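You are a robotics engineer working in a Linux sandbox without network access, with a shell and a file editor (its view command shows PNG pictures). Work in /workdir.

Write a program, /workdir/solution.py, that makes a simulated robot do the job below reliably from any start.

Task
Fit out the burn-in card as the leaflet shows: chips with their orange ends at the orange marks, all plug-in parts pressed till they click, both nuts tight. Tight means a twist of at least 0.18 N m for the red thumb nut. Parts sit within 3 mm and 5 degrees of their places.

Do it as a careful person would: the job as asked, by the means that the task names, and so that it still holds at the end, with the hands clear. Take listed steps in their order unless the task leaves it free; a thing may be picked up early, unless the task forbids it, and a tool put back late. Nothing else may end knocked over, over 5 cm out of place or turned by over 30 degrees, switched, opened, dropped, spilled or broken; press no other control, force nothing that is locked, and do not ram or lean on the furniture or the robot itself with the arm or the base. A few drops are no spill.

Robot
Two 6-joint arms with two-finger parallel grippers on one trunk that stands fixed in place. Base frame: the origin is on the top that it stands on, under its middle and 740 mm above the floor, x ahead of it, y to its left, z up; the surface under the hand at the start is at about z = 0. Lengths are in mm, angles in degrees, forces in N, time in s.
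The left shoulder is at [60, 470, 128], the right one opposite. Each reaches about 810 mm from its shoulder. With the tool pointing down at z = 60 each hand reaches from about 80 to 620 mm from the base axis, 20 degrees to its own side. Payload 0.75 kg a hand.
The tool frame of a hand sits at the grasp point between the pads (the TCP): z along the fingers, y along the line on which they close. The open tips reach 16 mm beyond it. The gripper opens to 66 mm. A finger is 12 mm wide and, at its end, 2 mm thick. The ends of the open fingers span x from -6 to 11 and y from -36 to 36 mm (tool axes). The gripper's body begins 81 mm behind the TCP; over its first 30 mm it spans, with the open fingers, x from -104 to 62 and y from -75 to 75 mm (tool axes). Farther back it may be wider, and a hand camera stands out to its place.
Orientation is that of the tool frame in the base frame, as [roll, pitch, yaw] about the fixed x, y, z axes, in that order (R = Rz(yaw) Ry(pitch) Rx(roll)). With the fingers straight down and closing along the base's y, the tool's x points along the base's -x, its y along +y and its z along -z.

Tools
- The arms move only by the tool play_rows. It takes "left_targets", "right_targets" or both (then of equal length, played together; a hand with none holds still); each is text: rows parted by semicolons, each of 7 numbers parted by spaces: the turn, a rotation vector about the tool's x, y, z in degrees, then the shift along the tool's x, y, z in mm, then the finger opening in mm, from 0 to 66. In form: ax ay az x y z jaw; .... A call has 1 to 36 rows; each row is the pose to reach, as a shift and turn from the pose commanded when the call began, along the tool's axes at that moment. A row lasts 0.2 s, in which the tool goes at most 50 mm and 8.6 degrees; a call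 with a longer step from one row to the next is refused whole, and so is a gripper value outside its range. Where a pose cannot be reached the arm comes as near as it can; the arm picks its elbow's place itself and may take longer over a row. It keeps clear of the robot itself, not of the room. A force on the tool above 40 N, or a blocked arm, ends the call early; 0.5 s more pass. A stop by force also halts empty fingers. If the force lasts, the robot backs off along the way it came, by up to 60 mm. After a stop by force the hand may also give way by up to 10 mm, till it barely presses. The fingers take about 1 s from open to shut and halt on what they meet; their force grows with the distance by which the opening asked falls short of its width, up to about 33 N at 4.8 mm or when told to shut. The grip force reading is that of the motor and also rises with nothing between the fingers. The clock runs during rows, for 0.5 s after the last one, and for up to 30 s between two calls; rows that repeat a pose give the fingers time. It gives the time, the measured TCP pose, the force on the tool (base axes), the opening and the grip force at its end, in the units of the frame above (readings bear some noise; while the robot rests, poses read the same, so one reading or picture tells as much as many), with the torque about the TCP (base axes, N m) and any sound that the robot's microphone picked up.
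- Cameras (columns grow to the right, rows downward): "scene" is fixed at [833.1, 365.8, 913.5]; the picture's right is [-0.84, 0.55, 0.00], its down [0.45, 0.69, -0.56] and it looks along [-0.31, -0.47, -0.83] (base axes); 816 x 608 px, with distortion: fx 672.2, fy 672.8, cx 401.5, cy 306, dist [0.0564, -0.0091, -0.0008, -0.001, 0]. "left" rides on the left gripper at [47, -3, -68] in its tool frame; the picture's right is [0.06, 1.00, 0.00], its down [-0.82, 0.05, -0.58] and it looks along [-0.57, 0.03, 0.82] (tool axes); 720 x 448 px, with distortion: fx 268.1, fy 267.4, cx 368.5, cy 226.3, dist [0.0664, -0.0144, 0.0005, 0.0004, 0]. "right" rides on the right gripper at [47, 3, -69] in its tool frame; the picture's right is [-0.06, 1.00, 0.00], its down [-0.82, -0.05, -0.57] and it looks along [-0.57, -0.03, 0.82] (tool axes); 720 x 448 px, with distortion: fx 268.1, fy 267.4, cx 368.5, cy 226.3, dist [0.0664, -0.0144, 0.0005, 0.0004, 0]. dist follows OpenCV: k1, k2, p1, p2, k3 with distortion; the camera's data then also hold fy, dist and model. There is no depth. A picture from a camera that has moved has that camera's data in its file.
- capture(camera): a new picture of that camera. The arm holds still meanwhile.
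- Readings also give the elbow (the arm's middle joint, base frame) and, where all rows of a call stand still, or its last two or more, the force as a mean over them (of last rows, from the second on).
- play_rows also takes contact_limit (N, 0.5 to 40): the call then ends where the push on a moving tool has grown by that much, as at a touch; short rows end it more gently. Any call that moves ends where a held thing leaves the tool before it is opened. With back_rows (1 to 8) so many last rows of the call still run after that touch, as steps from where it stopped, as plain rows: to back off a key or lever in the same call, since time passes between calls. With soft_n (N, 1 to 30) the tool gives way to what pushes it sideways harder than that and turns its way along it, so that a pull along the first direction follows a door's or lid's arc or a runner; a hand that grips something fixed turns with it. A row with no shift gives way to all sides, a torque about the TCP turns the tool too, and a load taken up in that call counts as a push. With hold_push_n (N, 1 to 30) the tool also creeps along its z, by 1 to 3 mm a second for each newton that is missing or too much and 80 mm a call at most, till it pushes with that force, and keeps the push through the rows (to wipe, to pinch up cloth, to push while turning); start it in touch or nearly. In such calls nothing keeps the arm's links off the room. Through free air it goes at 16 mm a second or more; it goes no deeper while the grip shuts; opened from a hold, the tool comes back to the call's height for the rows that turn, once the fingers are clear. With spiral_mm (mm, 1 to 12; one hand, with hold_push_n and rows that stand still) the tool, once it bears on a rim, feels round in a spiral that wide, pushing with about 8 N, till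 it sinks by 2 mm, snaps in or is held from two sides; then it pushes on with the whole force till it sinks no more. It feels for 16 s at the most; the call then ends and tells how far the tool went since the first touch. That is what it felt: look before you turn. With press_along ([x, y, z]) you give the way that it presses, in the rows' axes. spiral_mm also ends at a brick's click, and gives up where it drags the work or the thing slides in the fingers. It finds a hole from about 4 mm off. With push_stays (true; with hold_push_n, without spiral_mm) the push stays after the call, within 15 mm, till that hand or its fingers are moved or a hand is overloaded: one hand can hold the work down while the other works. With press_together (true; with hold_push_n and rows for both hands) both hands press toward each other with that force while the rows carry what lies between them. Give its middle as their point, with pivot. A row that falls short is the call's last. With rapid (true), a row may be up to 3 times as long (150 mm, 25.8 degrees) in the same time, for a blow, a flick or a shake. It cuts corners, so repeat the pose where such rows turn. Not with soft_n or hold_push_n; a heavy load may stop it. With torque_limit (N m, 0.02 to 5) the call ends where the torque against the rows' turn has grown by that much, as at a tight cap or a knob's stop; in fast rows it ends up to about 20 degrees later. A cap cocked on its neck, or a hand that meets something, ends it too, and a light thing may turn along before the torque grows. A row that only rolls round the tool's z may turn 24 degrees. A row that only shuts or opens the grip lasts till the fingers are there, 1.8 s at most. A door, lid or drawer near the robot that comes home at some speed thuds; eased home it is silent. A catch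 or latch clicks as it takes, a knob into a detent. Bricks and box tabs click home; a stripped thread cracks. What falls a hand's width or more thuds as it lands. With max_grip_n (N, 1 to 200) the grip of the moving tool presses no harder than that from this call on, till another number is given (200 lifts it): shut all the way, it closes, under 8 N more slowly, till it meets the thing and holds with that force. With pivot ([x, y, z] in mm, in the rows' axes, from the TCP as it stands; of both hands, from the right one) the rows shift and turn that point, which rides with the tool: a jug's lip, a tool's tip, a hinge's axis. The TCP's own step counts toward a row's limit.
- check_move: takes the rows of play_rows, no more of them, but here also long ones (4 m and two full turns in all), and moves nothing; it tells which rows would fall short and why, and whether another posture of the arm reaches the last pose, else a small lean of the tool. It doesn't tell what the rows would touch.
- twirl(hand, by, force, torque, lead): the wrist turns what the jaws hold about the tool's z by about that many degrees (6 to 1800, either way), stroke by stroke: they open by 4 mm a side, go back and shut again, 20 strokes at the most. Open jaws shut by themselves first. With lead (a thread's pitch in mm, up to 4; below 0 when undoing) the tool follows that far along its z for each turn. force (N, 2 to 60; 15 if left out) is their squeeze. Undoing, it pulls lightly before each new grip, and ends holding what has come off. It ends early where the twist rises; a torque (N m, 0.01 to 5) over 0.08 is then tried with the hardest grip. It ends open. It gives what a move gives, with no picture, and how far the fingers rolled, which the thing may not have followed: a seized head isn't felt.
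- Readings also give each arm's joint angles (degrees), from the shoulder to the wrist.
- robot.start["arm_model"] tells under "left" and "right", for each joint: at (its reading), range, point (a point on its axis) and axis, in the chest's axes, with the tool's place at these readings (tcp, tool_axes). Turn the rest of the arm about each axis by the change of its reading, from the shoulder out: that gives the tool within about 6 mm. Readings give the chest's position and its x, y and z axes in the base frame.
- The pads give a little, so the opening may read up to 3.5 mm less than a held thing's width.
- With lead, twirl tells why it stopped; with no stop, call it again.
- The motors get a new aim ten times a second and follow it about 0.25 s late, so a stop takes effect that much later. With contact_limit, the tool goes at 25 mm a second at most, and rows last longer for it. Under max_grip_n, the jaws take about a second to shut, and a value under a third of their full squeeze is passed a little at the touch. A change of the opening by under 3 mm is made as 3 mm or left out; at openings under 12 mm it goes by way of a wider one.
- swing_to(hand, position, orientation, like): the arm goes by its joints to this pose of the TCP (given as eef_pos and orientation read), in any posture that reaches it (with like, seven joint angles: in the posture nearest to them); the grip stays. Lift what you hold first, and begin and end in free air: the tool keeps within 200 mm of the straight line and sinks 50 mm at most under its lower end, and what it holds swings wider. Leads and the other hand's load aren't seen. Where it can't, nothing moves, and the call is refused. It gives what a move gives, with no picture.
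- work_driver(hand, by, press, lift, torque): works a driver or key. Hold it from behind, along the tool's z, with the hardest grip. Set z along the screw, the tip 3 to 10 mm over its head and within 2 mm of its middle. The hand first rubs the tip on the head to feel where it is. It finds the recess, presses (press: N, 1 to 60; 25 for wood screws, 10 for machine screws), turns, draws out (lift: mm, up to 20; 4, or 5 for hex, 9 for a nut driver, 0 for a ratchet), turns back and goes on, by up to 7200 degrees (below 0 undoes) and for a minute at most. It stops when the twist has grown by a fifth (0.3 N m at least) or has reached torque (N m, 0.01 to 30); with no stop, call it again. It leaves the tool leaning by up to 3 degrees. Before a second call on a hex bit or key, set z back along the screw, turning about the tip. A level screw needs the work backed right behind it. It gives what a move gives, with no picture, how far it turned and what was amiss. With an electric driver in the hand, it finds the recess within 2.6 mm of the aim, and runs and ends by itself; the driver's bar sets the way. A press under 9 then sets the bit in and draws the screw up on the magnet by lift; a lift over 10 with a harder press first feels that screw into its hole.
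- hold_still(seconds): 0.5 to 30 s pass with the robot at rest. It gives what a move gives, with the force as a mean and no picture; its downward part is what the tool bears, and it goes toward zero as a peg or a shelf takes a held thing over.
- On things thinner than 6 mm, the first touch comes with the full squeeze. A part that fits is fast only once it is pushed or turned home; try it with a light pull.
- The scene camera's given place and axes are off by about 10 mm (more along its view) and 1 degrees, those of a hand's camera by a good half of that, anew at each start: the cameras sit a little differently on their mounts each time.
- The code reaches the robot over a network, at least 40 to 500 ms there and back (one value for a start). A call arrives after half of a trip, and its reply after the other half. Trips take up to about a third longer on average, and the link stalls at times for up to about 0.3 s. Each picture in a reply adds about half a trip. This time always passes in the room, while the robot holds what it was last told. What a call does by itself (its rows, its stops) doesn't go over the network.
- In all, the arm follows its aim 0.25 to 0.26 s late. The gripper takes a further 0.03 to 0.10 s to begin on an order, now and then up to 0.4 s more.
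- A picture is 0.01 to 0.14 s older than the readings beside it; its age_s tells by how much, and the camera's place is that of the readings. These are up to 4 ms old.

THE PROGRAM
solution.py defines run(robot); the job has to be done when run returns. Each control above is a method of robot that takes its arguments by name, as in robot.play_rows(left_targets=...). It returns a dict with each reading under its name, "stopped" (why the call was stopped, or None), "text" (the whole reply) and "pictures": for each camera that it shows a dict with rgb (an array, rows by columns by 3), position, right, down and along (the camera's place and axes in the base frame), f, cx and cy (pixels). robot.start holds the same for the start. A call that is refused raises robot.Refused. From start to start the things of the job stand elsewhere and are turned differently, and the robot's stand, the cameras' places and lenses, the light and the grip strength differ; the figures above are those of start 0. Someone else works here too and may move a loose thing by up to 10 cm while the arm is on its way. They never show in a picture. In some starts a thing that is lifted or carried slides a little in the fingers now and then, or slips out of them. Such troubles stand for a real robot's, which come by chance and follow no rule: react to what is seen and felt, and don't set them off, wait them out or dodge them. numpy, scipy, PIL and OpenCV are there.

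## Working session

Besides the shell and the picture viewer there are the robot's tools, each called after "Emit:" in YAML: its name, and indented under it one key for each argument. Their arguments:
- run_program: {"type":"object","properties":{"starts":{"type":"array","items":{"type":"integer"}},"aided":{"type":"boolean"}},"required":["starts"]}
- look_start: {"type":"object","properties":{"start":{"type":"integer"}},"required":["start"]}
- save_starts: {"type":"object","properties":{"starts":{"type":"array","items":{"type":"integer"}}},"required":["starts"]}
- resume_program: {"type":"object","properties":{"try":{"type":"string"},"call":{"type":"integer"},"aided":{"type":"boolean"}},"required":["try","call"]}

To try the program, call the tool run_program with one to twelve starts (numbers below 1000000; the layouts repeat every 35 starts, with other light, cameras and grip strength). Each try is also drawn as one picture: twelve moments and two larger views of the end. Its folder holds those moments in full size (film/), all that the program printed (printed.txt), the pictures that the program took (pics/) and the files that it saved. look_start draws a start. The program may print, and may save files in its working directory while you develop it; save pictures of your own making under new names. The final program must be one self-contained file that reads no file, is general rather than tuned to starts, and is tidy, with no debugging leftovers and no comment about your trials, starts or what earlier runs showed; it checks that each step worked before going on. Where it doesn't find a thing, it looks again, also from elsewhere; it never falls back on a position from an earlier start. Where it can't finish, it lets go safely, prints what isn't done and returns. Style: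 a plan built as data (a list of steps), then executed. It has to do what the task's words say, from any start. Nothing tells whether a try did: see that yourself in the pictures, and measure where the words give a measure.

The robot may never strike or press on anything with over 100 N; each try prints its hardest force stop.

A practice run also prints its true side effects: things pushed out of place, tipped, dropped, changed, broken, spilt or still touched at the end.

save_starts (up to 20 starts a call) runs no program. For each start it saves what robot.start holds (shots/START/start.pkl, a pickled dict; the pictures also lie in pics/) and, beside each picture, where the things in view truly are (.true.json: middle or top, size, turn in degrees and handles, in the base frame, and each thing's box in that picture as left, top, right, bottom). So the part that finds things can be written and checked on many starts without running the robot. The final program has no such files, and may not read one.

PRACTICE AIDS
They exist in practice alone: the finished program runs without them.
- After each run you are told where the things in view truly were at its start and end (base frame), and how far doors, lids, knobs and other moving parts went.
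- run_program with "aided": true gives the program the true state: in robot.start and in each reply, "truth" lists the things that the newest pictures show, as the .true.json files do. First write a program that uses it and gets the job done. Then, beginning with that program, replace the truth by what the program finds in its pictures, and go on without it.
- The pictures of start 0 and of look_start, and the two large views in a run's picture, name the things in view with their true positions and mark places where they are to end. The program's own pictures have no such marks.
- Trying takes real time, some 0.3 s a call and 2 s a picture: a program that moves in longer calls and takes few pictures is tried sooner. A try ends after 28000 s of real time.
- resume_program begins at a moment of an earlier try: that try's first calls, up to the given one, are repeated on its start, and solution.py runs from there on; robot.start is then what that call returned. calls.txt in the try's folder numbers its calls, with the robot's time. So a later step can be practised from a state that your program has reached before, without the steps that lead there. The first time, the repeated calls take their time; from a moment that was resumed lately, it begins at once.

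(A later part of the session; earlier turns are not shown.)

```bash
cd /workdir && cat src/42_parts.py src/45_hand.py src/50_calibration.py src/55_space.py
```

```text
# ---------------------------------------------------------------- the parts

TURNS = np.array([frame(x, y, np.cross(x, y)) for x, y in itertools.product(np.vstack([np.eye(3), -np.eye(3)]), repeat=2)
                  if x @ y == 0])


def block(pose, size):
    return carry(pose, CORNERS * size)


@dataclass(eq=False)
class Kind:
    """A kind of part: a prism about its z, which points up once it is fitted."""
    name: str
    colour: str
    size: tuple
    count: int
    sides: int = 4
    bevel: float = .35
    marks: tuple = ()  # level patches: x, y, z, length, width, colour
    holes: tuple = ()  # through holes along z: x, diameter
    fins: int = 0  # plates across x, whose tips are all there is of the top
    label: tuple = None  # what tells the top from the other faces: length, width, and its ink
    shade: float = None  # tells drab kinds apart: the log of their brightness against the ground
    halves: int = 2  # in how many turns about z it fits its place
    flips: bool = False  # whether it also fits upside down
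    closings: tuple = (0, 1, 2)  # the axes along which fingers can close on it

    def __post_init__(self):
        self.size = np.array(self.size, float)
        angles = np.arange(self.sides) * 360 / self.sides
        normals = carry(turn(2, angles), [X])[:, 0]
        ring = carry(turn(2, angles + 180 / self.sides), [X])[:, 0] / np.cos(np.pi / self.sides)
        tops, feet = ((ring + way * Z) * (self.size - self.bevel) / 2 for way in (1, -1))
        self.corners = np.vstack([tops, feet])
        lines = [line for k in range(self.sides) for line in (
            (tops[k - 1], tops[k], Z, normals[k]), (feet[k - 1], feet[k], -Z, normals[k]),
            (feet[k], tops[k], normals[k], normals[(k + 1) % self.sides]))]
        counts = [int(np.clip(np.linalg.norm(b - a) / 3.5, 2, 30)) for a, b, _, _ in lines]
        combs = [self.fins > 0 and m[2] > .5 and abs(n[1]) > .5 for _, _, m, n in lines]
        counts = np.where(combs, self.fins, counts)
        self.rims = Edges.join([Edges.line(a, b, m + n, count, trim=1.06 if comb else .85)
                                for (a, b, m, n), count, comb in zip(lines, counts, combs)])
        self.rim_faces = np.repeat([line[2:] for line in lines], counts, 0)
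        self.details = [edges for x, y, z, length, width, _ in self.marks
                        for _, _, edges in rectangle(x, y, z, length, width, [3] * 4, (0, 0, 0))]
        ring = carry(turn(2, np.arange(0, 360, 30)), [X])[:, 0]
        self.details += [Edges((x, 0, self.size[2] / 2) + diameter / 2 * ring, np.cross(Z, ring), ring, 0 * ring)
                         for x, diameter in self.holes]
        # Turns that leave the outline nearly as it is, and those after which the part fits its place just as well.
        self.lookalikes = TURNS[np.abs(np.abs(TURNS[:, :3, :3]) @ self.size - self.size).max(1) < 2.5]
        self.equals = turn(2, np.arange(self.halves) * 360 / self.halves)
        if self.flips:
            self.equals = np.vstack([self.equals, self.equals @ turn(0, 180)])

    def facing(self, eyes):
        """For each rim point, the cosines under which its two faces are seen."""
        return (unit(eyes[..., None, :] - self.rims.points)[..., None, :] * self.rim_faces).sum(-1)

    def silhouette(self, eye):
        facing = self.facing(eye)
        edges = self.rims.only(facing.prod(1) < 0)
        edges.tint = np.full_like(edges.tint, 1 / 3)
        return edges

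    def edges(self, eye, details=True):
        facing = self.facing(eye)
        creases = (facing.min(1) > .25) & (np.abs((self.rim_faces[:, 0] * self.rim_faces[:, 1]).sum(1)) < .1)
        seen = [self.rims.only((facing.prod(1) < 0) | creases)]
        return Edges.join(seen + [e for e in self.details if details and unit(eye - e.points[0])[2] > .3])

    def rests(self):
        """The distinct ways to lie on a level top, as turns."""
        ways = []
        for way in TURNS:
            twins = self.equals if self.colour == "chip" else self.lookalikes
            if not any(np.allclose((way @ twin)[2, :3], old[2, :3]) for twin in twins for old in ways):
                ways.append(way)
        return np.array(ways)

    @property
    def squat(self):
        """Whether it lies best the way that it is fitted."""
        return self.size[2] < self.size[:2].min()

    def solid(self, pose):
        crown = [block(pose @ shift(x, y, z), (length, width, 0)) for x, y, z, length, width, _ in self.marks]
        return np.concatenate([carry(pose, self.corners), *crown], -2)

    def set_on(self, poses, height):
        """The poses, raised or lowered till the part's lowest point is at that height."""
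        return shift((height - self.solid(poses)[..., 2].min(-1))[..., None] * Z) @ poses


# Inks: the colours that they add, and a window (across, along; in half millimetres) that their strokes never fill.
DARK_INK, PALE_INK = ((-.6, -.4, 0), (3, 15)), ((.5, .5, 0), (3, 15))
GOLD, FIN_TIPS = ((.5, .5, -1), (15, 3)), ((.2, .2, 0), (15, 15))
CHIP = Kind("chip", "chip", (34, 26, 12), 4, bevel=0, halves=1,
            marks=((-2, 0, 9, 19, 19, "dark"), (14, 0, 6, 6, 26, "orange")))
SINK = Kind("heat sink", "drab", (44, 36, 28), 4, bevel=0, fins=10, label=(36, 26, FIN_TIPS), shade=-1.3)
BAR = Kind("clamp bar", "drab", (262, 20, 10), 1, bevel=0, holes=((-118, 10), (118, 10)), shade=.15, flips=True, closings=(1,))
NUT = Kind("thumb nut", "red", (29, 29, 12), 2, sides=12, bevel=0, holes=((0, 8.5),), halves=12, flips=True, closings=(0,))
YELLOW_LOAD = Kind("yellow load module", "yellow", (28, 18, 28), 1, label=(5, 12, DARK_INK))
RED_LOAD = Kind("red load module", "red", (28, 18, 28), 1, label=(5, 12, PALE_INK))
WHITE_LOAD = Kind("white load module", "drab", (28, 18, 28), 1, label=(5, 12, DARK_INK), shade=.22)
BLUE_LOAD = Kind("blue load module", "blue", (28, 18, 28), 1, label=(5, 12, PALE_INK))
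FUSE = Kind("fuse holder", "orange", (24, 13, 26), 2, label=(15, 6, DARK_INK))
RELAY = Kind("relay", "drab", (30, 22, 30), 1, label=(20, 7, DARK_INK), shade=-.12)
PLUG = Kind("shorting plug", "drab", (24, 13, 26), 2, label=(17, 4, GOLD), shade=-1.)
KINDS = [BAR, CHIP, SINK, NUT, YELLOW_LOAD, RED_LOAD, WHITE_LOAD, BLUE_LOAD, FUSE, RELAY, PLUG]


@dataclass(eq=False)
class Part:
    """A part that has been found. Till it is `oriented`, any lookalike of its pose may be the true one."""
    kind: Kind
    pose: np.ndarray
    oriented: bool = False
    site: str = None  # where on the card it has been fitted

    def solid(self):
        return self.kind.solid(self.pose)


# ---------------------------------------------------------------- the hand

OPEN = 66.
TIP = np.array([3.4, 0, 16.5])
# Each finger as its camera sees it, y counted outward from the pad: knuckle, tip (three corners), inner rim.
FINGER_OUTLINES = {
    -1: np.array([(15.9, 18.9, -22), (8., 2.4, 16.5), (8., -.2, 16.5), (-1.5, -.3, 16.5), (-20.1, 4.9, -35)]),
    1: np.array([(16.5, 18.5, -22), (8.5, 1.4, 16.9), (8.5, .3, 16.9), (-1.2, .1, 16.3), (-19.8, 5.4, -35)]),
}
# Sections through a finger: z, least and greatest x, thickness.
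FINGER_SECTIONS = ((16.5, -1.5, 8.3, 2.3), (11, -3.5, 9.5, 5), (5.5, -5.5, 10.5, 7.5), (0, -7, 11.5, 10),
                   (-8, -10.5, 13, 13), (-16, -14, 15, 16.5), (-25, -18, 17, 20), (-35, -22, 20, 24),
                   (-47, -27, 25, 29), (-60, -30, 28, 29))
HAND_BODY = np.array(
    [(x, y, z) for x, z in ((-40, -105), (-40, -76), (-17, -76), (6, -76), (28, -76), (28, -105))
     for y in np.linspace(-77, 77, 8)]
    + [(x, y, z) for x, z in ((42, -68), (59, -73), (60, -96)) for y in (-12, 12)]
    + [(x, y, z) for x, z in ((-60, -105), (-80, -98), (-96, -89), (-107, -106), (-118, -124)) for y in (-22, 0, 22)])
# The line of sight that runs just clear of the fingertips, as a frame whose z points along it.
SIGHT = shift(47, 0, -68) @ turn(1, -18)


def finger_outline(side, opening):
    return (FINGER_OUTLINES[side] + (0, opening / 2, 0)) * (1, side, 1)


def finger_edges(opening):
    pieces, dark = [], (-.33,) * 3
    for side in (-1, 1):
        knuckle, outer, inner, lower, rim = finger_outline(side, opening)
        pieces += [Edges.line(outer, knuckle, (1, side, 1), 14, dark, .9),
                   Edges.line(inner, lower, (0, -side, .5), 5, dark, .7),
                   Edges.line(lower, rim, (-.5, -side, 0), 14, dark, .9)]
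    return Edges.join(pieces)


def mask_fingers(view, tool, opening, margin):
    """Marks the pixels that the hand itself takes up."""
    view.free[:4] = 0
    for side in (-1, 1):
        pixels = view.project(carry(tool, finger_outline(side, opening)))
        below = pixels[-1] + 600 * unit(pixels[-1] - pixels[-2])
        beside = pixels[0] + (600 * side, -10)
        shape = np.round(np.vstack([beside, pixels, below, (beside[0], below[1])])).astype(np.int32)
        cv2.fillPoly(view.free, [shape], 0)
        cv2.polylines(view.free, [shape], True, 0, 2 * margin)


def finger_points(opening, shut=None):
    """Points on the room that the fingers sweep between an opening and a narrower one."""
    inner = (opening if shut is None else shut) / 2
    points = []
    for z, low, high, thickness in FINGER_SECTIONS:
        outer = opening / 2 + thickness
        points += [(x, outer, z) for x in np.linspace(low, high, 2 + int((high - low) / 12))]
        points += [(x, y, z) for x in (low, high) for y in (inner, (inner + outer) / 2)]
    return np.vstack([points, np.array(points) * (1, -1, 1)])


def link_points(frames):
    """Points along the middle of the upper arm, the forearm and the wrist."""
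    return np.concatenate([carry(frames[1], [(0, 0, 130), (0, 0, 190), (0, 0, 250), (0, 0, 300)]),
                           carry(frames[2], [(0, 0, z) for z in (0, 60, 120, 180, 240, 300)]),
                           carry(frames[-1], [(0, 0, -165), (0, 0, -130)])], -2)


# ---------------------------------------------------------------- calibration


class Calibration:
    """How an arm and its camera truly stand: joint offsets, camera mount and base, six numbers each."""
    SPREAD = np.array([.01, 3, 3, 3, 3, 3, 6, 6, 6, .6, .6, .6, 25, 25, 5, .5, .5, 2])
    SCATTER = np.diag([.3, .3, .3, .06, .06, .06]) ** 2

    def __init__(self, shoulder, mount):
        self.shoulder, self.given_mount = shoulder, mount
        self.values = np.zeros(18)
        self.card_sights, self.finger_sights = [], []

    def base(self, values=None):
        return shift(self.shoulder) @ twist((self.values if values is None else values)[12:])

    def mount(self, values=None):
        return self.given_mount @ twist((self.values if values is None else values)[6:12])

    def frames(self, q):
        base = self.base()
        return [base @ pose for pose in joint_frames(np.zeros(3), q + self.values[:6])]

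    def tool(self, q, values=None):
        values = self.values if values is None else values
        return self.base(values) @ forward(np.zeros(3), q + values[:6])

    def joints(self, tool):
        return inverse(np.zeros(3), inv(self.base()) @ tool) - self.values[:6]

    @staticmethod
    def sight(view, fit, scatter):
        """A fit as seen from the camera, with the weights of its errors."""
        weights = np.linalg.inv(np.linalg.cholesky(np.linalg.inv(fit.information + 1e-4 * np.eye(6)) + scatter))
        return inv(view.pose) @ fit.pose, weights

    def add_card(self, q, view, fit, card):
        self.card_sights.append((q, card, *self.sight(view, fit, self.SCATTER)))
        self.solve()

    def add_fingers(self, view, fit):
        self.finger_sights.append(self.sight(view, fit, self.SCATTER))
        self.solve()

    def solve(self):
        cards = [np.array(column) for column in zip(*self.card_sights)]
        fingers = [np.array(column) for column in zip(*self.finger_sights)]

        def misfits(values):
            out = [values / self.SPREAD]
            if cards:
                q, card, seen, weights = cards
                out.append(weights @ offset(card, self.tool(q, values) @ self.mount(values) @ seen)[..., None])
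            if fingers:
                seen, weights = fingers
                out.append(weights @ untwist(self.mount(values) @ seen)[..., None])
            return np.concatenate([part.ravel() for part in out])

        self.values = least_squares(misfits, self.values, loss="soft_l1", f_scale=2., max_nfev=20).x


# ---------------------------------------------------------------- free space


class Space:
    """The table as a map of heights. A solid is the corners of a convex body; it fills all room below its top."""
    ORIGIN = np.array([-250., -950.])
    SHAPE = (1900, 1200)

    def __init__(self, solids, bases=()):
        self.solids, self.bases, self.maps = list(solids), list(bases), {}

    def heights(self, margin, bases):
        """Tenths of a millimetre, with every solid grown by the margin."""
        if (margin, bases) not in self.maps:
            layers = [(solid[:, 2].max() + up * margin, out * margin, solid)
                      for solid in self.solids + self.bases * bases for up, out in ((.5, 1.), (1., .6))]
            heights = np.full(self.SHAPE, 10 * margin, np.int16)
            for top, out, solid in sorted(layers, key=lambda layer: layer[0]):
                hull = cv2.convexHull(np.round((solid[:, :2] - self.ORIGIN) * 16).astype(np.int32))
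                cv2.fillConvexPoly(heights, hull, round(10 * top), shift=4)
                cv2.polylines(heights, [hull], True, round(10 * top), max(1, round(2 * out - 1)), shift=4)
            self.maps[margin, bases] = heights
        return self.maps[margin, bases]

    def above(self, points, margin, bases=True):
        """How high the lowest of each set of points lies over the solids grown by the margin."""
        cells = (points[..., :2] + (.5 - self.ORIGIN)).astype(np.int32)
        rows, columns = cells[..., 1].clip(0, self.SHAPE[0] - 1), cells[..., 0].clip(0, self.SHAPE[1] - 1)
        return (points[..., 2] - self.heights(margin, bases)[rows, columns] / 10).min(-1)

    def open_spots(self, low, high, room, count, spacing):
        """Flat places with room around them on the table or a tray, between two corners; first those that both arms reach best."""
        heights = self.heights(0, True)
        flat = ((heights == 0) | (heights == 10 * TRAY_FLOOR)).astype(np.uint8)
        (left, top), (right, bottom) = (np.array([low, high]) - self.ORIGIN).astype(int)
        free = cv2.distanceTransform(flat, cv2.DIST_L2, 3)[top:bottom, left:right]
        x, y = np.meshgrid(np.arange(left, right) + self.ORIGIN[0], np.arange(top, bottom) + self.ORIGIN[1])
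        merit = np.where(free > room, 1000 + np.minimum(free, room + 15) - .15 * np.hypot(x - 60, np.abs(y) + 470), 0)
        spots = []
        while len(spots) < count and merit.max() > 0:
            column, row = cv2.minMaxLoc(merit)[3]
            cv2.circle(merit, (column, row), spacing, 0, -1)
            spots.append((x[row, column], y[row, column], heights[row + top, column + left] / 10))
        return np.array(spots).reshape(-1, 3)

    def clearance(self, frames, fingers, margin):
        """The same for a whole arm. Its bulkier pieces keep a wider berth than the fingers' points."""
        return np.minimum.reduce([self.above(carry(frames[-1], fingers), margin),
                                  self.above(carry(frames[-1], HAND_BODY), margin + 5),
                                  self.above(link_points(frames), margin + 42, bases=False)])
```

```bash
cd /workdir && cat src/60_arm.py src/70_planner.py
```

```text
# ---------------------------------------------------------------- moving an arm

SHOULDER = np.eye(6)[1]
CRUISE = 40.  # no hand travels lower than this, in case something has been moved into its way


class Mishap(Exception):
    """Something went wrong that a fresh look and another try may put right."""


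def read_pose(reply, side):
    pose = shift(reply[f"{side}_eef_pos"])
    pose[:3, :3] = Rotation.from_euler("xyz", reply[f"{side}_orientation"], degrees=True).as_matrix()
    return pose


class Arm:
    """One arm. `q` is what its joints read and `aim` what they were last told; friction keeps the two apart."""
    STIFFNESS = np.array([43, 265, 227, 10.4, 37, 10.4])  # N m per radian
    LAGS = np.array([[-.17, -.2, -.85, -.17, -.2, -.17], [.17, -.3, .05, .17, .2, .17]])  # falling, rising
    RELUCTANCE = np.array([1.5, .05, 30, .05, .05, .05])  # to use a joint for fine moves

    def __init__(self, robot, side):
        self.robot, self.side = robot, side
        self.signs = np.array([-1, 1, 1, -1, 1, -1] if side == "left" else [1] * 6)
        self.shoulder = np.add(robot.start["chest position"], robot.start["arm_model"][side]["point"][1])
        mount = inv(read_pose(robot.start, side)) @ View(robot.start["pictures"][side]).pose
        self.model = Calibration(self.shoulder, mount)
        self.lags, self.jaw, self.heard = self.LAGS.copy(), OPEN, ""
        self.part = self.held_width = None
        self.grasped = self.hold = None  # the part's pose in the tool's frame: as it was taken, and as it was last seen
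        self.read(robot.start)
        self.lose_aim()

    @property
    def tool(self):
        return self.model.tool(self.q)

    def read(self, reply):
        coarse = np.delete(reply[f"{self.side}_joint angles"], 2) * self.signs
        self.q = joints_near(self.shoulder, coarse, read_pose(reply, self.side))
        self.width = reply[f"{self.side}_grip_width"]
        self.force = np.array(reply[f"{self.side}_ft_force"])
        self.stopped, self.text = reply["stopped"], reply["text"]
        self.heard += f" {reply['heard']}" if reply.get("heard") else ""

    def lag(self, q, rising):
        """How far the aim has to lead each joint. Raising the arm takes the more, the farther it reaches out."""
        load = np.sin(np.radians(np.cumsum(q[[1, 2, 4]]) + (11, 0, 0))) @ (.56, .3, .1)
        return np.where(rising, self.lags[1], self.lags[0] - 2.6 * max(load, .1) * SHOULDER)

    def learn_lag(self, steps):
        """Adapts to the lag that is left after a move through free air."""
        surprise = (self.aim - self.q - self.lag(self.q, steps > 0)).clip(-.5, .5) * (np.abs(steps) > .02)
        self.lags[(steps > 0).astype(int), range(6)] += .4 * surprise
        self.lags = self.lags.clip(self.LAGS - 1, self.LAGS + 1)

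    def slack(self):
        """The aim at which the arm stays where it is and pushes on nothing."""
        return self.q + (self.lag(self.q, True) + self.lag(self.q, False)) / 2

    def lose_aim(self):
        self.aim, self.aim_known = self.slack(), False

    def regain_aim(self):
        """Rows count from the aim, so after a stop it is set outright. For free air only."""
        if not self.aim_known:
            aim = np.clip(self.aim, JOINT_LOW, JOINT_HIGH)
            pose = forward(self.shoulder, aim)
            self.read(self.robot.swing_to(
                hand=self.side, position=pose[:3, 3].tolist(), like=np.insert(aim * self.signs, 2, 0).tolist(),
                orientation=Rotation.from_matrix(pose[:3, :3]).as_euler("xyz", degrees=True).tolist()))
            self.aim, self.aim_known = aim, not self.stopped

    def play(self, aims, jaw=None, rest=0):
        """Plays a row for each aim, with more put in where one would be too long, and rests for some rows."""
        self.jaw = self.jaw if jaw is None else float(np.clip(jaw, 0, OPEN))
        aims = np.vstack([self.aim, aims, *[aims[-1]] * rest])
        poses = forward(self.shoulder, aims)
        distance, angle = apart(poses[:-1], poses[1:])
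        counts = np.ceil(np.maximum(distance / 49, angle / 8.4)).astype(int).clip(1)
        aims = np.vstack([np.linspace(a, b, n + 1)[1:] for a, b, n in zip(aims, aims[1:], counts)])
        for chunk in np.split(aims, range(36, len(aims), 36)):
            moves = untwist(inv(forward(self.shoulder, self.aim)) @ forward(self.shoulder, chunk))
            rows = ";".join(" ".join(f"{v:.3f}" for v in (*move[3:], *move[:3], self.jaw)) for move in moves)
            self.read(self.robot.play_rows(**{f"{self.side}_targets": rows}))
            self.aim = chunk[-1]
            if self.stopped:
                self.lose_aim()
                raise Mishap(f"the {self.side} arm was stopped: {self.stopped}")

    def ease(self, aim, rows=2, rest=2):
        self.play(np.linspace(self.aim, aim, rows + 1)[1:], rest=rest)

    def grip(self, jaw):
        self.play([self.aim], jaw)

    def paced(self, path, speed):
        """Rows along a path of joint angles, `speed` mm a row at most, starting and ending gently."""
        distance, angle = apart(forward(self.shoulder, path[:-1]), forward(self.shoulder, path[1:]))
        effort = np.maximum.reduce([distance / speed, angle / min(8, speed / 2), np.abs(np.diff(path, axis=0)).max(1) / 10])
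        done = np.concatenate([[0], np.cumsum(effort)])
        count = int(np.ceil(done[-1] + 1))
        pace = np.minimum(1, (np.minimum(np.arange(count), np.arange(count)[::-1]) + 1) / 2)
        marks = np.cumsum(pace) / pace.sum() * done[-1]
        return np.column_stack([np.interp(marks, done, column) for column in path.T])

    def follow(self, path, speed=45., jaw=None, free=True):
        """Takes the joints along a path, each aim leading by the lag that friction causes."""
        rows = self.paced(np.vstack([self.q, path]), speed)
        steps, lag, aims = np.diff(np.vstack([self.q, rows]), axis=0), self.aim - self.q, []
        for row, step in zip(rows, steps):
            kept = lag.clip(self.lag(row, False) - .3, self.lag(row, True) + .3)
            lag = np.where(np.abs(step) < .02, kept, self.lag(row, step > 0))
            aims.append(row + lag)
        self.play(aims, jaw, rest=1)
        if np.abs(self.q - rows[-1]).max() > 4:
            self.lose_aim()
            raise Mishap(f"the {self.side} arm did not get where it was sent")
        if free:
            self.learn_lag(steps[-1])

    def glide(self, tool, speed=12., jaw=None, free=True):
        """Moves the tool in a straight line."""
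        start = self.tool
        path = self.model.joints(nudge(start, np.linspace(0, 1, 9)[1:, None] * offset(start, tool)))
        if not within_limits(path, -1.5).all():
            raise Mishap(f"the {self.side} arm cannot reach that far")
        self.follow(path, speed, jaw, free)

    def rise(self, height, speed=12.):
        """Lifts the tool: straight up where the arm can, else by the shoulder."""
        above = shift(0, 0, height) @ self.tool
        if within_limits(self.model.joints(above)):
            self.glide(above, speed)
        else:
            self.follow([self.q + height / self.slopes(TIP)[2, 1] * SHOULDER], speed)

    def slopes(self, point):
        """The nudge of a point of the tool for one degree of each joint, as columns."""
        return offset(self.tool @ shift(point), self.model.tool(self.q + .01 * np.eye(6)) @ shift(point)).T / .01

    def step(self, steps, rows=2):
        """Moves some joints by small angles, and leaves the aims of the others as they are."""
        goal = self.q + steps
        self.ease(np.where(steps == 0, self.aim, goal + self.lag(goal, steps > 0)), rows)

    def trim(self, tool, point, tolerance=.25, turning=.6):
        """Sets the wrist so that lowering the shoulder will bring a point of the tool to where that pose has it.

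        Wrist and shoulder are the joints that make small moves best. `turning` counts a degree of heading in mm.
        """
        weights = np.array([1, 1, 1, .15, .15, turning])
        for _ in range(5):
            slopes = weights[:, None] * self.slopes(point)
            error = weights * offset(self.tool @ shift(point), tool @ shift(point))
            steps = np.linalg.solve(slopes.T @ slopes + np.diag(self.RELUCTANCE ** 2), slopes.T @ error)
            steps *= (np.abs(steps) * np.linalg.norm(slopes, axis=0) > tolerance) * (1 - SHOULDER)
            if not steps.any():
                break
            self.step(steps)
            self.learn_lag(steps)

    def lower(self, height, point):
        """Lowers a point of the tool to a height, by the shoulder alone. Gives how far it has stayed above it."""
        drop = carry(self.tool, point)[2] - height
        if drop > .4:
            self.step(drop / -self.slopes(point)[2, 1] * SHOULDER, int(np.ceil(drop / 2.5)))
        return carry(self.tool, point)[2] - height

    def press(self, tool, force, point):
        """Pushes a point of the tool down with about that force, on the vertical through a pose."""
        q = self.model.joints(shift(0, 0, (carry(self.tool, point) - carry(tool, point))[2]) @ tool)
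        slopes = self.slopes(point)
        torques = np.degrees(-force * slopes[2]) / 1000
        self.ease(q + self.lag(q, np.linalg.solve(slopes, -np.eye(6)[2]) > 0) + np.degrees(torques / self.STIFFNESS), 3)

    def relax(self):
        """Takes the push off the tool and leaves it where it is."""
        self.ease(self.slack(), 3, 0)

    def hand_points(self, jaw=None):
        if self.part:
            return np.vstack([finger_points(self.width), carry(self.hold, self.part.kind.rims.points)])
        jaw = self.width if jaw is None else jaw
        return finger_points(max(jaw, self.width), min(jaw, self.width))

    def travel(self, goal, space, jaw=None, margin=14):
        """Goes to joint angles, with the shoulder raised as far as it takes to pass over everything."""
        if not within_limits(goal, -1.5):
            raise Mishap(f"the {self.side} arm cannot reach that far")
        straight, lifts, points = np.linspace(self.q, goal, 41), np.arange(0, 80, 2.), self.hand_points(jaw)
        raised = straight[:, None] - lifts[:, None] * SHOULDER
        frames = self.model.frames(raised)
        able = ((raised[..., 1] >= JOINT_LOW[1]) | (lifts == 0)) & (carry(frames[-1], points)[..., 2].min(-1) > CRUISE)
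        for berth in (margin, 6, 2):
            free = able & (space.clearance(frames, points, berth) > 0)
            if free.any(1).all():
                break
        else:
            raise Mishap(f"there is no clear way for the {self.side} arm")
        needed = lifts[free.argmax(1)]
        apart_by = np.abs(np.arange(41)[:, None] - np.arange(41)).clip(1) - 1
        lift = (needed - apart_by * np.abs(goal - self.q).max() / 60).max(1).clip(0)
        lift = np.minimum(lift, np.where(free, lifts, 0).max(1))
        path = np.vstack([straight - lift[:, None] * SHOULDER, goal])
        if not self.aim_known:
            self.follow(np.linspace(self.q, path[0] - SHOULDER, 3), 20., free=False)
            self.regain_aim()
        self.follow(np.vstack([np.linspace(a, b, 4)[1:] for a, b in zip([self.q, *path], path)]), jaw=jaw)

    def capture(self):
        """A picture from the hand's camera, at the pose that the calibration gives it."""
        view = View(self.robot.capture(camera=self.side)["pictures"][self.side])
        self.q = joints_near(self.shoulder, self.q, view.pose @ inv(self.model.given_mount))
        view.q, view.opening = self.q, self.width
        self.place_view(view)
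        return view

    def place_view(self, view):
        tool = self.model.tool(view.q)
        view.pose, view.free = tool @ self.model.mount(), np.ones_like(view.free)
        mask_fingers(view, tool, view.opening, 4 if self.model.finger_sights else 25)

    def viewpoints(self, target, distance, slants, space, margin):
        """Joint angles from which the camera sees the target past the fingers, and its lines of sight."""
        slant, azimuth, roll = (v.ravel() for v in np.meshgrid(slants, np.arange(0, 360, 20), np.arange(0, 360, 30)))
        sights = shift(target) @ turn(2, azimuth) @ turn(1, 180 - slant) @ turn(2, roll)
        q = self.model.joints(sights @ shift(0, 0, -distance) @ inv(SIGHT))
        good = within_limits(q, 3) & (np.abs(q[:, 3]) < 80) & (q[:, 4] > 20)
        q, sights = q[good], sights[good]
        good = space.clearance(self.model.frames(q), self.hand_points(OPEN), margin) > 0
        return q[good], sights[good, :3, 2]


# ---------------------------------------------------------------- choosing hands and grasps

HOVER = 42.  # how high over a part the hand stops to look
GAPE = 10.  # how much wider than a part the fingers open
REGRASP_COST = 1.
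PAD = np.array([(x, 0, z) for z in range(-20, 17) for x in range(-16, 17)
                if -1.5 - .36 * (16.5 - z) < x < 8.3 + .2 * (16.5 - z)])


def upward(pose):
    """That axis of a pose which points up most."""
    axis = np.abs(pose[2, :3]).argmax()
    return pose[:3, axis] * np.sign(pose[2, axis])


@dataclass
class Grasps:
    """Ways to hold a part: poses of the tool in the part's frame, the widths held, and how poor each hold is."""
    poses: np.ndarray
    widths: np.ndarray
    flaws: np.ndarray

    @staticmethod
    @functools.cache
    def of(kind):
        """A round part is held on the axis about which the wrist rolls, others by the middle of the fingertips."""
        poses, widths, flaws = [], [], []
        step, tip = (5, TIP * Z) if kind.sides > 4 else (15, TIP)
        sideways = (0,) if kind.sides > 4 else range(-60, 61, 15) if kind is BAR else (-3, 0, 3)
        for axis in kind.closings:
            across, along = np.delete(np.eye(3), axis, 0)
            face = kind.size * (1, max(np.tan(np.pi / kind.sides), .4), 1) / 2 + 1e-6
            for way, angle, u, v in itertools.product((1, -1), range(0, 360, step), sideways, (-3, 0, 2, 6)):
                closing = way * np.eye(3)[axis]
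                pose = frame(np.cross(closing, along), closing, along, u * across + v * along) @ turn(1, angle) @ shift(-tip)
                pad = carry(pose, PAD)
                pad = pad[(np.abs(pad) < face).all(1)]
                if len(pad) >= 35 and (np.abs(carry(pose, HAND_BODY)) > kind.size / 2 + 12).any(1).all():
                    poses.append(pose)
                    widths.append(kind.size[axis])
                    flaws.append(.6 * (1 - ramp(len(pad), 35, 170)) + .04 * np.linalg.norm(pad.mean(0)[:2]))
        return Grasps(np.array(poses), np.array(widths), np.array(flaws))


def hold_costs(arm, space, poses, grasps, lean_cost, among=True):
    """How awkward each grasp is at each pose of a part; infinite where the arm cannot take it."""
    ups = np.array([upward(pose) for pose in poses])
    costs = np.full((len(poses), len(grasps.poses)), np.inf)
    closing, pointing = (np.einsum("pi,pij,gj->pg", ups, poses[:, :3, :3], grasps.poses[:, :3, axis]) for axis in (1, 2))
    for width in np.unique(grasps.widths):
        which, how = np.nonzero((np.abs(closing) < .2) & (pointing < -.45) & (grasps.widths == width) & among)
        tools = poses[which] @ grasps.poses[how]
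        q = arm.model.joints(tools)
        which, how, tools, q = (column[within_limits(q, 2)] for column in (which, how, tools, q))
        above = arm.model.joints(shift(HOVER * ups[which]) @ tools)
        good = within_limits(above, 2) & (np.abs(q - above).max(1) < 40)
        which, how, q, above = which[good], how[good], q[good], above[good]
        frames, fingers = arm.model.frames(q), finger_points(min(width + GAPE, OPEN), width)
        room = space.clearance(frames, fingers, 2)
        strain = (ramp(np.minimum(q[:, 2], above[:, 2]), 45, 20) ** 2 + ramp(np.minimum(q[:, 4], above[:, 4]), 30, 8)
                  + .5 * ramp(np.abs(q[:, 3]), 60, 150) + .2 * ramp(np.abs(q[:, 5]), 90, 170))
        lean, slant = (np.degrees(np.arccos(np.clip(-frames[-1][:, 2, :3] @ way, -1, 1))) for way in (Z, unit(Z - .58 * X)))
        cramped = space.above(carry(frames[-1], fingers), 5) < -3
        awkward = .4 * cramped + .6 * strain + lean_cost * (lean / 45) ** 2 + .1 * (slant / 45) ** 2
        costs[which, how] = np.where(room > 0, awkward, np.inf)
    return costs + grasps.flaws / 2


def resting_poses(kind, spots, lying):
    """The poses in which a part may be set down at each spot: upright, and on its broad sides if `lying`."""
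    rests = [np.eye(4)] + [turn(0, 90 * way) for way in (1, -1) if lying]
    yaws = np.arange(0, 180, 5) if kind is BAR else np.arange(0, 360, 30)
    ways = kind.set_on((turn(2, yaws)[:, None] @ rests).reshape(-1, 4, 4), 0)
    return (shift(spots)[:, None] @ ways).reshape(-1, 4, 4)


@dataclass
class Move:
    """One carry of a part: the grasp in its frame, and the pose that it is brought to."""
    arm: Arm
    grasp: np.ndarray
    width: float
    place: np.ndarray
    final: bool
    cost: float


def plan_move(arms, space, part, goals, places, lean_cost):
    """The first carry of the cheapest series that brings a part to one of the goals, or None.

    The part may be set down at `places` on its way, to be taken anew by the same hand or the other.
    """
    kind, grasps = part.kind, Grasps.of(part.kind)
    count = len(grasps.poses)

    def costs(poses, leaning=.25, among=np.ones(2 * count, bool)):
        return np.hstack([hold_costs(arm, space, poses, grasps, leaning, among[k * count:][:count])
                          for k, arm in enumerate(arms)]).astype(np.float32)

    def move(state, place, final, cost):
        twin = kind.equals[starts[:, state].argmin()]
        return Move(arms[state // count], twin @ grasps.poses[state % count], grasps.widths[state % count],
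                    place @ inv(twin), final, cost)

    starts, ends = costs(part.pose @ kind.equals), costs(goals, lean_cost)
    first, last = starts.min(0), ends.min(0)
    state = (first + last).argmin()
    best = move(state, goals[ends[:, state].argmin()], True, (first + last)[state])
    useful = np.isfinite(first) | np.isfinite(last)
    handy = np.tile(grasps.flaws < np.median(grasps.flaws), 2)
    table = np.full((len(places), 2 * count), np.inf, np.float32)
    for regrasps, among in ((1, useful), (3, handy & ~useful)):
        if not len(places) or best.cost <= first.min() + last.min() + min(regrasps, 2) * REGRASP_COST + .6:
            break
        table = np.minimum(table, np.vstack([costs(some, among=among) for some in np.split(places, range(36, len(places), 36))]))
        onward = last
        for _ in range(regrasps):
            onward = table + (table + np.minimum(last, onward.reshape(-1, 2 * count).min(0))).min(1, keepdims=True) + REGRASP_COST
        totals = first + onward
        place, state = np.unravel_index(totals.argmin(), totals.shape)
        if totals[place, state] < best.cost:
            best = move(state, places[place], False, totals[place, state])
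    return best if np.isfinite(best.cost) else None
```

```bash
cd /workdir && cat src/80_bench.py src/82_looking.py
```

```text
# ---------------------------------------------------------------- the workplace

PARKED = {"left": np.array([25, -20, 95, 0, 100, 0.]), "right": np.array([-25, -20, 95, 0, 100, 0.])}


class Bench:
    """The robot and all that it knows about its table. The card's pose anchors the frame of every measurement."""

    def __init__(self, robot):
        self.robot = robot
        self.arms = {side: Arm(robot, side) for side in ("left", "right")}
        self.card = self.leaflet = self.table = self.scene_pose = self.active = None
        self.trays, self.parts, self.fixtures = [], [], []
        self.lost = []  # where parts have gone missing
        self.done = set()  # names of steps

    def space(self, without=None):
        solids = card_solids(self.card) + leaflet_solids(self.leaflet) + self.fixtures
        solids += [solid for tray in self.trays for solid in tray_solids(*tray)]
        solids += [part.solid() for part in self.parts if part is not without]
        ring = carry(turn(2, np.arange(0, 360, 30)), [X])[:, 0]
        bases = [arm.model.base()[:3, 3] * (1, 1, 0) + radius * ring + top * Z
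                 for arm in self.arms.values() for radius, top in ((104, 25), (78, 170))]
        return Space(solids, bases)

    def places(self, part, lying=None):
        """Poses in which a part can be set down for a new grasp: on flat ground, with room around it."""
        kind, (x, y), space = part.kind, self.card[:2, 3], self.space(part)
        if lying is None:
            lying = not kind.squat or (part.pose[2, 2] < -.5 and not kind.flips)
        room, count, spacing = (20, 300, 15) if kind is BAR else (kind.size[:2].max() / 2 + 13, 20, 70)
        poses = resting_poses(kind, space.open_spots((x - 220, y - 400), (x + 120, y + 400), room, count, spacing), lying)
        poses = poses[space.above(carry(poses, kind.rims.only(slice(None, None, 3)).points), 9) > -9.5]
        return (poses[:100, None] @ kind.equals[:2]).reshape(-1, 4, 4) if kind is BAR else poses

    def forget(self, part):
        """Notes that a part is no longer where it was."""
        self.parts.remove(part)
        self.done.discard(part.site)
        self.lost.append(part.pose[:3, 3])

    def clear_view(self):
        """Lifts both hands off the table's middle before anything on it is known."""
        for arm in self.arms.values():
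            arm.aim = arm.q - 8 * SHOULDER
            arm.regain_aim()
            arm.travel(PARKED[arm.side], Space([block(shift(250, 0, 100), (300, 700, 200))]))

    def scene(self):
        view = View(self.robot.capture(camera="scene")["pictures"]["scene"])
        view.pose = view.pose if self.scene_pose is None else self.scene_pose
        return view

    def take_bearings(self):
        view = self.scene()
        fit = find_card(view)
        if fit is None:
            raise Mishap("the card is not to be seen")
        sight = fit.pose[:3, 3] - view.eye
        self.card = level(shift(-sight * fit.pose[2, 3] / sight[2]) @ fit.pose)
        view.pose = self.scene_pose = self.card @ inv(fit.pose) @ view.pose
        self.leaflet, self.trays, self.table = find_leaflet(view), find_trays(view), find_table(view, self.card)
        if self.leaflet is None:
            raise Mishap("the leaflet is not to be seen")

    def use(self, side):
        """Gives one arm the table to itself, or parks both."""
        for arm in self.arms.values():
            if arm.side != side and np.abs(arm.q - PARKED[arm.side]).max() > 5:
                arm.travel(PARKED[arm.side], self.space())
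        self.active = self.arms.get(side)
        return self.active

    def learn_fingers(self, arm, view):
        """Finds where the camera sits on the hand."""
        edges = finger_edges(view.opening)
        bare = view.unmasked(arm.model.mount())
        starts = shift(steps_around(6) if not arm.model.finger_sights else np.zeros((1, 3)))
        radii = (3, 2) if arm.model.finger_sights else (16, 10, 6, 4, 3, 2)
        fit = best_fit([bare], lambda eye: edges, starts, [6, 6, 6, .6, .6, .6], radii, .9, least=6., prior=np.eye(4))
        if fit.hits >= 48:
            arm.model.add_fingers(bare, fit)
            arm.place_view(view)

    def learn_card(self, arm, view):
        """Improves an arm's calibration by a picture of the card. Gives the fit, or None where it is poor."""
        known = len(arm.model.card_sights)
        turns = steps_around(3, (3, 3, 0) if known < 2 else (1, 1, 0) if known < 6 else (0, 0, 0))
        starts = [view.pose @ twist([0, 0, 0, *step]) @ inv(view.pose) @ self.card for step in turns]
        radii, spread = ((14, 10, 6, 4, 3, 2, 2), [30, 30, 30, 6, 6, 6]) if known < 6 else ((5, 3, 2, 2), [4, 4, 4, 1, 1, 1])
        fit = best_fit([view], card_edges, starts, spread, radii, .8)
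        if fit.share < .65 or fit.hits < 60:
            return None
        arm.model.add_card(view.q, view, fit, self.card)
        arm.place_view(view)
        return fit

    def calibrate(self, side, count=9):
        """Shows the card to a hand's camera from postures that differ as much as they can."""
        arm, space = self.use(side), self.space()
        target = carry(self.card, (0, 40 * np.sign(arm.shoulder[1]), BOARD_Z))
        visited = []
        while len(arm.model.card_sights) < count:
            if len(visited) > 2 * count:
                raise Mishap(f"the {side} camera does not make out the card")
            settled = len(arm.model.card_sights) >= 3
            options = [arm.viewpoints(target, distance, (0, 15, 30, 45), space, 25 if settled else 55)
                       for distance in (200, 260, 330)]
            q, sights = (np.vstack(column) for column in zip(*options))
            novelty = np.min([np.linalg.norm((q - old) * (2, 2, 1, 1, 1, .4), axis=1) for old in visited], 0) if visited else 0
            visited.append(q[np.argmax(novelty * (.3 + settled) - 60 * sights[:, 2] - .15 * np.abs(q - arm.q).max(1))])
            arm.travel(visited[-1], space, OPEN if len(visited) % 3 else 30., 20 if settled else 45)
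            view = arm.capture()
            self.learn_fingers(arm, view)
            self.learn_card(arm, view)

    def ground(self, point, kind):
        """How a part may rest near a point: as pairs of a tilt and the height of its lowest corner."""
        ways = [(np.eye(4), 0.)]
        for pose, size in self.trays:
            local = carry(inv(pose), point)[:2]
            beyond = np.abs(local) - np.array(size) / 2
            ways[0] = (np.eye(4), TRAY_FLOOR) if beyond.max() < 0 else ways[0]
            axis = int(beyond.argmax())
            if abs(beyond.max() + 2) < .6 * kind.size[0] + 4:
                hinge = np.cross(Z, pose[:3, axis] * np.sign(local[axis]))
                ways += [(twist([0, 0, 0, *hinge * angle]), height) for angle, height in ((-6, TRAY_FLOOR), (17, 0), (25, 0))]
        return ways

    def on_table(self, point):
        """Whether a loose part is to be expected at a point: not on the leaflet, an arm's base or the card."""
        card, leaflet = np.abs(carry(inv(self.card), point)), carry(inv(self.leaflet), point)
        return (cv2.pointPolygonTest(self.table, tuple(point[:2]), True) > -5 and (card[0] > 95 or card[1] > 135)
                and not (leaflet[0] < 0 and abs(leaflet[1]) < 210)
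                and all(np.linalg.norm((point - arm.model.base()[:3, 3])[:2]) > 95 for arm in self.arms.values()))

    def unobstructed(self, view, part=None):
        """A picture without the card, the leaflet and the known parts; or without those that may hide or mimic one part."""
        solids = [card_solids(self.card)[0], np.vstack(leaflet_solids(self.leaflet))]
        if part is None:
            return view.without(solids + [other.solid() for other in self.parts])
        solids = solids[not self.on_table(part.pose[:3, 3]):]
        distance = np.linalg.norm(part.pose[:3, 3] - view.eye)
        return view.without(solids + [other.solid() for other in self.parts if other is not part and (
            other.kind.colour == part.kind.colour or np.linalg.norm(other.pose[:3, 3] - view.eye) < distance)])

    def missing(self):
        """How many parts of each kind are neither in sight nor in a hand."""
        known = [part.kind for part in self.parts] + [arm.part.kind for arm in self.arms.values() if arm.part]
        return {kind: kind.count - known.count(kind) for kind in KINDS if known.count(kind) < kind.count}

    def at_rest(self, kind, pose):
        """A measured pose, set level on the table or a tray if it nearly is so."""
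        up, floor = upward(pose), self.ground(pose[:3, 3], kind)[0][1]
        if kind.flips and pose[2, 2] < -.5:
            pose = pose @ turn(0, 180)
        lowest = kind.solid(pose)[:, 2].min()
        if up[2] < np.cos(np.radians(4)) or kind is BAR:
            return shift(0, 0, max(0, -lowest)) @ pose
        pose = nudge(pose, [0, 0, 0, *np.degrees(np.cross(up, Z))])
        return kind.set_on(pose, floor) if lowest < floor + 2.5 else pose


# ---------------------------------------------------------------- looking for parts

LABEL_CONTRAST = .04
SHARP = .7  # pixels a millimetre that it takes to tell a plain face from a labelled one


def look_at(bench, target, distance, rate):
    """Takes a picture of a point, along the line of sight that `rate` likes best among the free ones."""
    space, options = bench.space(), []
    for arm, farther in itertools.product(bench.arms.values(), (0, 50, 120)):
        q, sights = arm.viewpoints(target, distance + farther, (0, 15, 30, 45, 55), space, 16)
        if len(q):
            hidden = space.above(target - sights[:, None] * np.arange(35, distance, 8)[:, None], 0) < 0
            scores = rate(sights) - hidden - np.abs(q - arm.q).max(1) / 700 - farther / 200 - .2 * (arm is not bench.active)
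            options.append((scores.max(), arm, q[scores.argmax()]))
    if not options:
        raise Mishap("no hand can bring its camera there")
    _, arm, q = max(options, key=lambda option: option[0])
    bench.use(arm.side).travel(q, space, OPEN)
    return arm.capture()


def recognise(bench, views):
    """Adds the missing parts that the pictures show."""
    if BAR in bench.missing():
        score, pose = find_bar([bench.unobstructed(view) for view in views], bench.on_table)
        bench.parts += [Part(BAR, pose)] if score > .5 else []
    wanted = {kind: count for kind, count in bench.missing().items() if kind is not BAR}
    bench.parts += find_parts([bench.unobstructed(view) for view in views], wanted, bench.ground, bench.on_table)


def survey(bench):
    """Looks over both trays, quarter by quarter."""
    for tray, _ in sorted(bench.trays, key=lambda tray: tray[0][1, 3]):
        for x, y in ((-70, -70), (80, -70), (80, 70), (-70, 70)):
            towards = unit(-tray[:3, :2] @ (x, y) / 250 - Z)
            yield look_at(bench, carry(tray, (x, y, 10)), 250, lambda sights: 3 * sights @ towards)


def strange_spots(bench):
    """Points at which the scene camera sees the colour of a missing part, likeliest first."""
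    bench.use(None)
    view = bench.unobstructed(bench.scene())
    colours = dict.fromkeys("orange" if kind is CHIP else kind.colour for kind in bench.missing())
    found = [[point for point in seeds(view, colour, 1.5 if colour == "orange" else 4) if bench.on_table(point)]
             for colour in colours]
    return [point for rank in itertools.zip_longest(*found) for point in rank if point is not None]


def search(bench):
    """Looks about till no part is missing: where one was lost, and then wherever the scene camera sees its colour."""
    looked = []
    for targets in (lambda: bench.lost, lambda: strange_spots(bench)[:8]):
        for target in targets() if bench.missing() else []:
            if bench.missing() and all(np.linalg.norm(target - old) > 50 for old in looked):
                looked.append(target)
                recognise(bench, [look_at(bench, target * (1, 1, 0) + 15 * Z, 220, lambda sights: -2 * sights[:, 2])])
    bench.lost = []


def measure(bench, part, view, spread=(1.5, 1.5, 1, .5, .5, 2)):
    """The pose of a known part by one picture, or None where it is not there."""
    views = [bench.unobstructed(view, part)]
    fits = [fit_part(views, part.kind, part.pose, spread, (8, 5, 3, 2)),
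            fit_edges(views, part.kind.edges, part.pose, spread, (4, 3, 2, 2), least=4.)]
    fit = max(fits, key=lambda fit: fit.hits)
    LOG.append(dict(tag="measure", kind=part.kind.name, was=part.pose, pose=fit.pose, hits=[(f.hits, f.seen) for f in fits], agree=agreement(views, part.kind, fit.pose)))
    return fit.pose if fit.share > .45 and agreement(views, part.kind, fit.pose) > .42 else None


def check_neighbours(bench, view, part):
    """Forgets those other loose parts that a picture should show well and does not."""
    for other in [other for other in bench.parts if other is not part and not other.site and other.kind is not BAR]:
        shown = match(bench.unobstructed(view, other), other.kind, other.pose[None])[1][0]
        if shown > .8 and np.linalg.norm(other.pose[:3, 3] - view.eye) < 230:
            if measure(bench, other, view, (3, 3, 2, 1, 1, 4)) is None and identify([view], other.kind, other.pose[:3, 3], bench.ground)[0] < .5:
                bench.forget(other)


def sight_part(bench, part, view):
    """The pose of a part by a new picture, in which its neighbours have to be where they were, too."""
    check_neighbours(bench, view, part)
    seen = measure(bench, part, view)
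    if seen is None:
        bench.forget(part)
    if bench.lost:
        raise Mishap("a part is not where it was")
    return seen


def inspect_bar(bench, part):
    """Looks down on both ends of the bar."""
    ends = carry(part.pose, [(x, 0, 0) for x in (-100, 100)])
    views = [bench.unobstructed(look_at(bench, end, 170, lambda sights: -4 * sights[:, 2]), part) for end in ends]
    poses = part.pose @ shift(np.arange(-30, 31, 2.)[:, None] * X)
    start = poses[sum(score * shown for score, shown in (match(view, BAR, poses) for view in views)).argmax()]
    fit = max((fit_part(views, BAR, pose, [4, 4, 3, 1, 1, 2], (10, 6, 4, 2)) for pose in (part.pose, start)), key=lambda fit: fit.hits)
    LOG.append(dict(tag="bar", was=part.pose, pose=fit.pose, hits=(fit.hits, fit.seen)))
    if fit.share < .45 or agreement(views, BAR, fit.pose) < .42:
        bench.forget(part)
        raise Mishap("the clamp bar is not where it was")
    part.pose, part.oriented = bench.at_rest(BAR, fit.pose), True


def inspect(bench, part):
    """Looks at a part from close by, and from more sides till it is clear which face is its top."""
    kind, views = part.kind, []
    if kind is BAR:
        return inspect_bar(bench, part)
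    tops = np.array(list({tuple(np.round(way[:3, 2])): way for way in kind.lookalikes}.values()))
    sharpness, contrast = np.zeros((2, len(tops)))
    for _ in range(6):
        normals = (part.pose @ tops)[:, :3, 2]
        unseen = normals[(sharpness < SHARP) & (normals[:, 2] > -.7) & bool(kind.label) & (not part.oriented)]

        def rate(sights):
            stale = sum(ramp(sights @ unit(part.pose[:3, 3] - old.eye), .8, 1) for old in views)
            return ramp(-sights @ unseen.T, .25, .65).sum(1) - (1 if views else 4) * np.abs(sights[:, 2] + .83) - stale

        views.append(look_at(bench, part.pose[:3, 3], 135, rate))
        bare = [bench.unobstructed(view, part) for view in views]
        part.pose = fit_part(bare, kind, part.pose, [4, 4, 2, 3, 3, 6], (8, 5, 3, 2)).pose if len(views) == 1 else part.pose
        if len(views) == 1 and not part.oriented:
            score, pose = identify(bare, kind, part.pose[:3, 3], bench.ground)
            part.pose = pose if score > agreement(bare, kind, part.pose) + .03 else part.pose
        part.pose = fit_part(bare, kind, part.pose, [3, 3, 2, 3, 3, 4]).pose
        seen = sight_part(bench, part, views[-1])
        if kind.label and not part.oriented:
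            for k, top in enumerate(tops):
                sharp, stands_out = label_contrast(bare[-1], kind, seen @ top)
                sharpness[k], contrast[k] = (sharp, stands_out) if sharp > sharpness[k] else (sharpness[k], contrast[k])
            clear, hidden = sharpness >= SHARP, (part.pose @ tops)[:, 2, 2] < -.7
            labelled = clear & (contrast > LABEL_CONTRAST)
            LOG.append(dict(tag="label", kind=kind.name, sharpness=sharpness.copy(), contrast=contrast.copy()))
            if labelled.any():
                part.pose = part.pose @ tops[np.argmax(contrast * labelled)]
            elif hidden.any() and (clear | hidden).all():
                part.pose = part.pose @ tops[hidden.argmax()]
            else:
                continue
            part.pose, part.oriented = fit_part(bare, kind, part.pose, [2, 2, 2, 2, 2, 2], (3, 2)).pose, True
        if len(views) > 1 or upward(part.pose)[2] > np.cos(np.radians(4)):
            part.pose, part.oriented = bench.at_rest(kind, part.pose), True
            return
    raise Mishap(f"the top of the {kind.name} is not to be made out")
```

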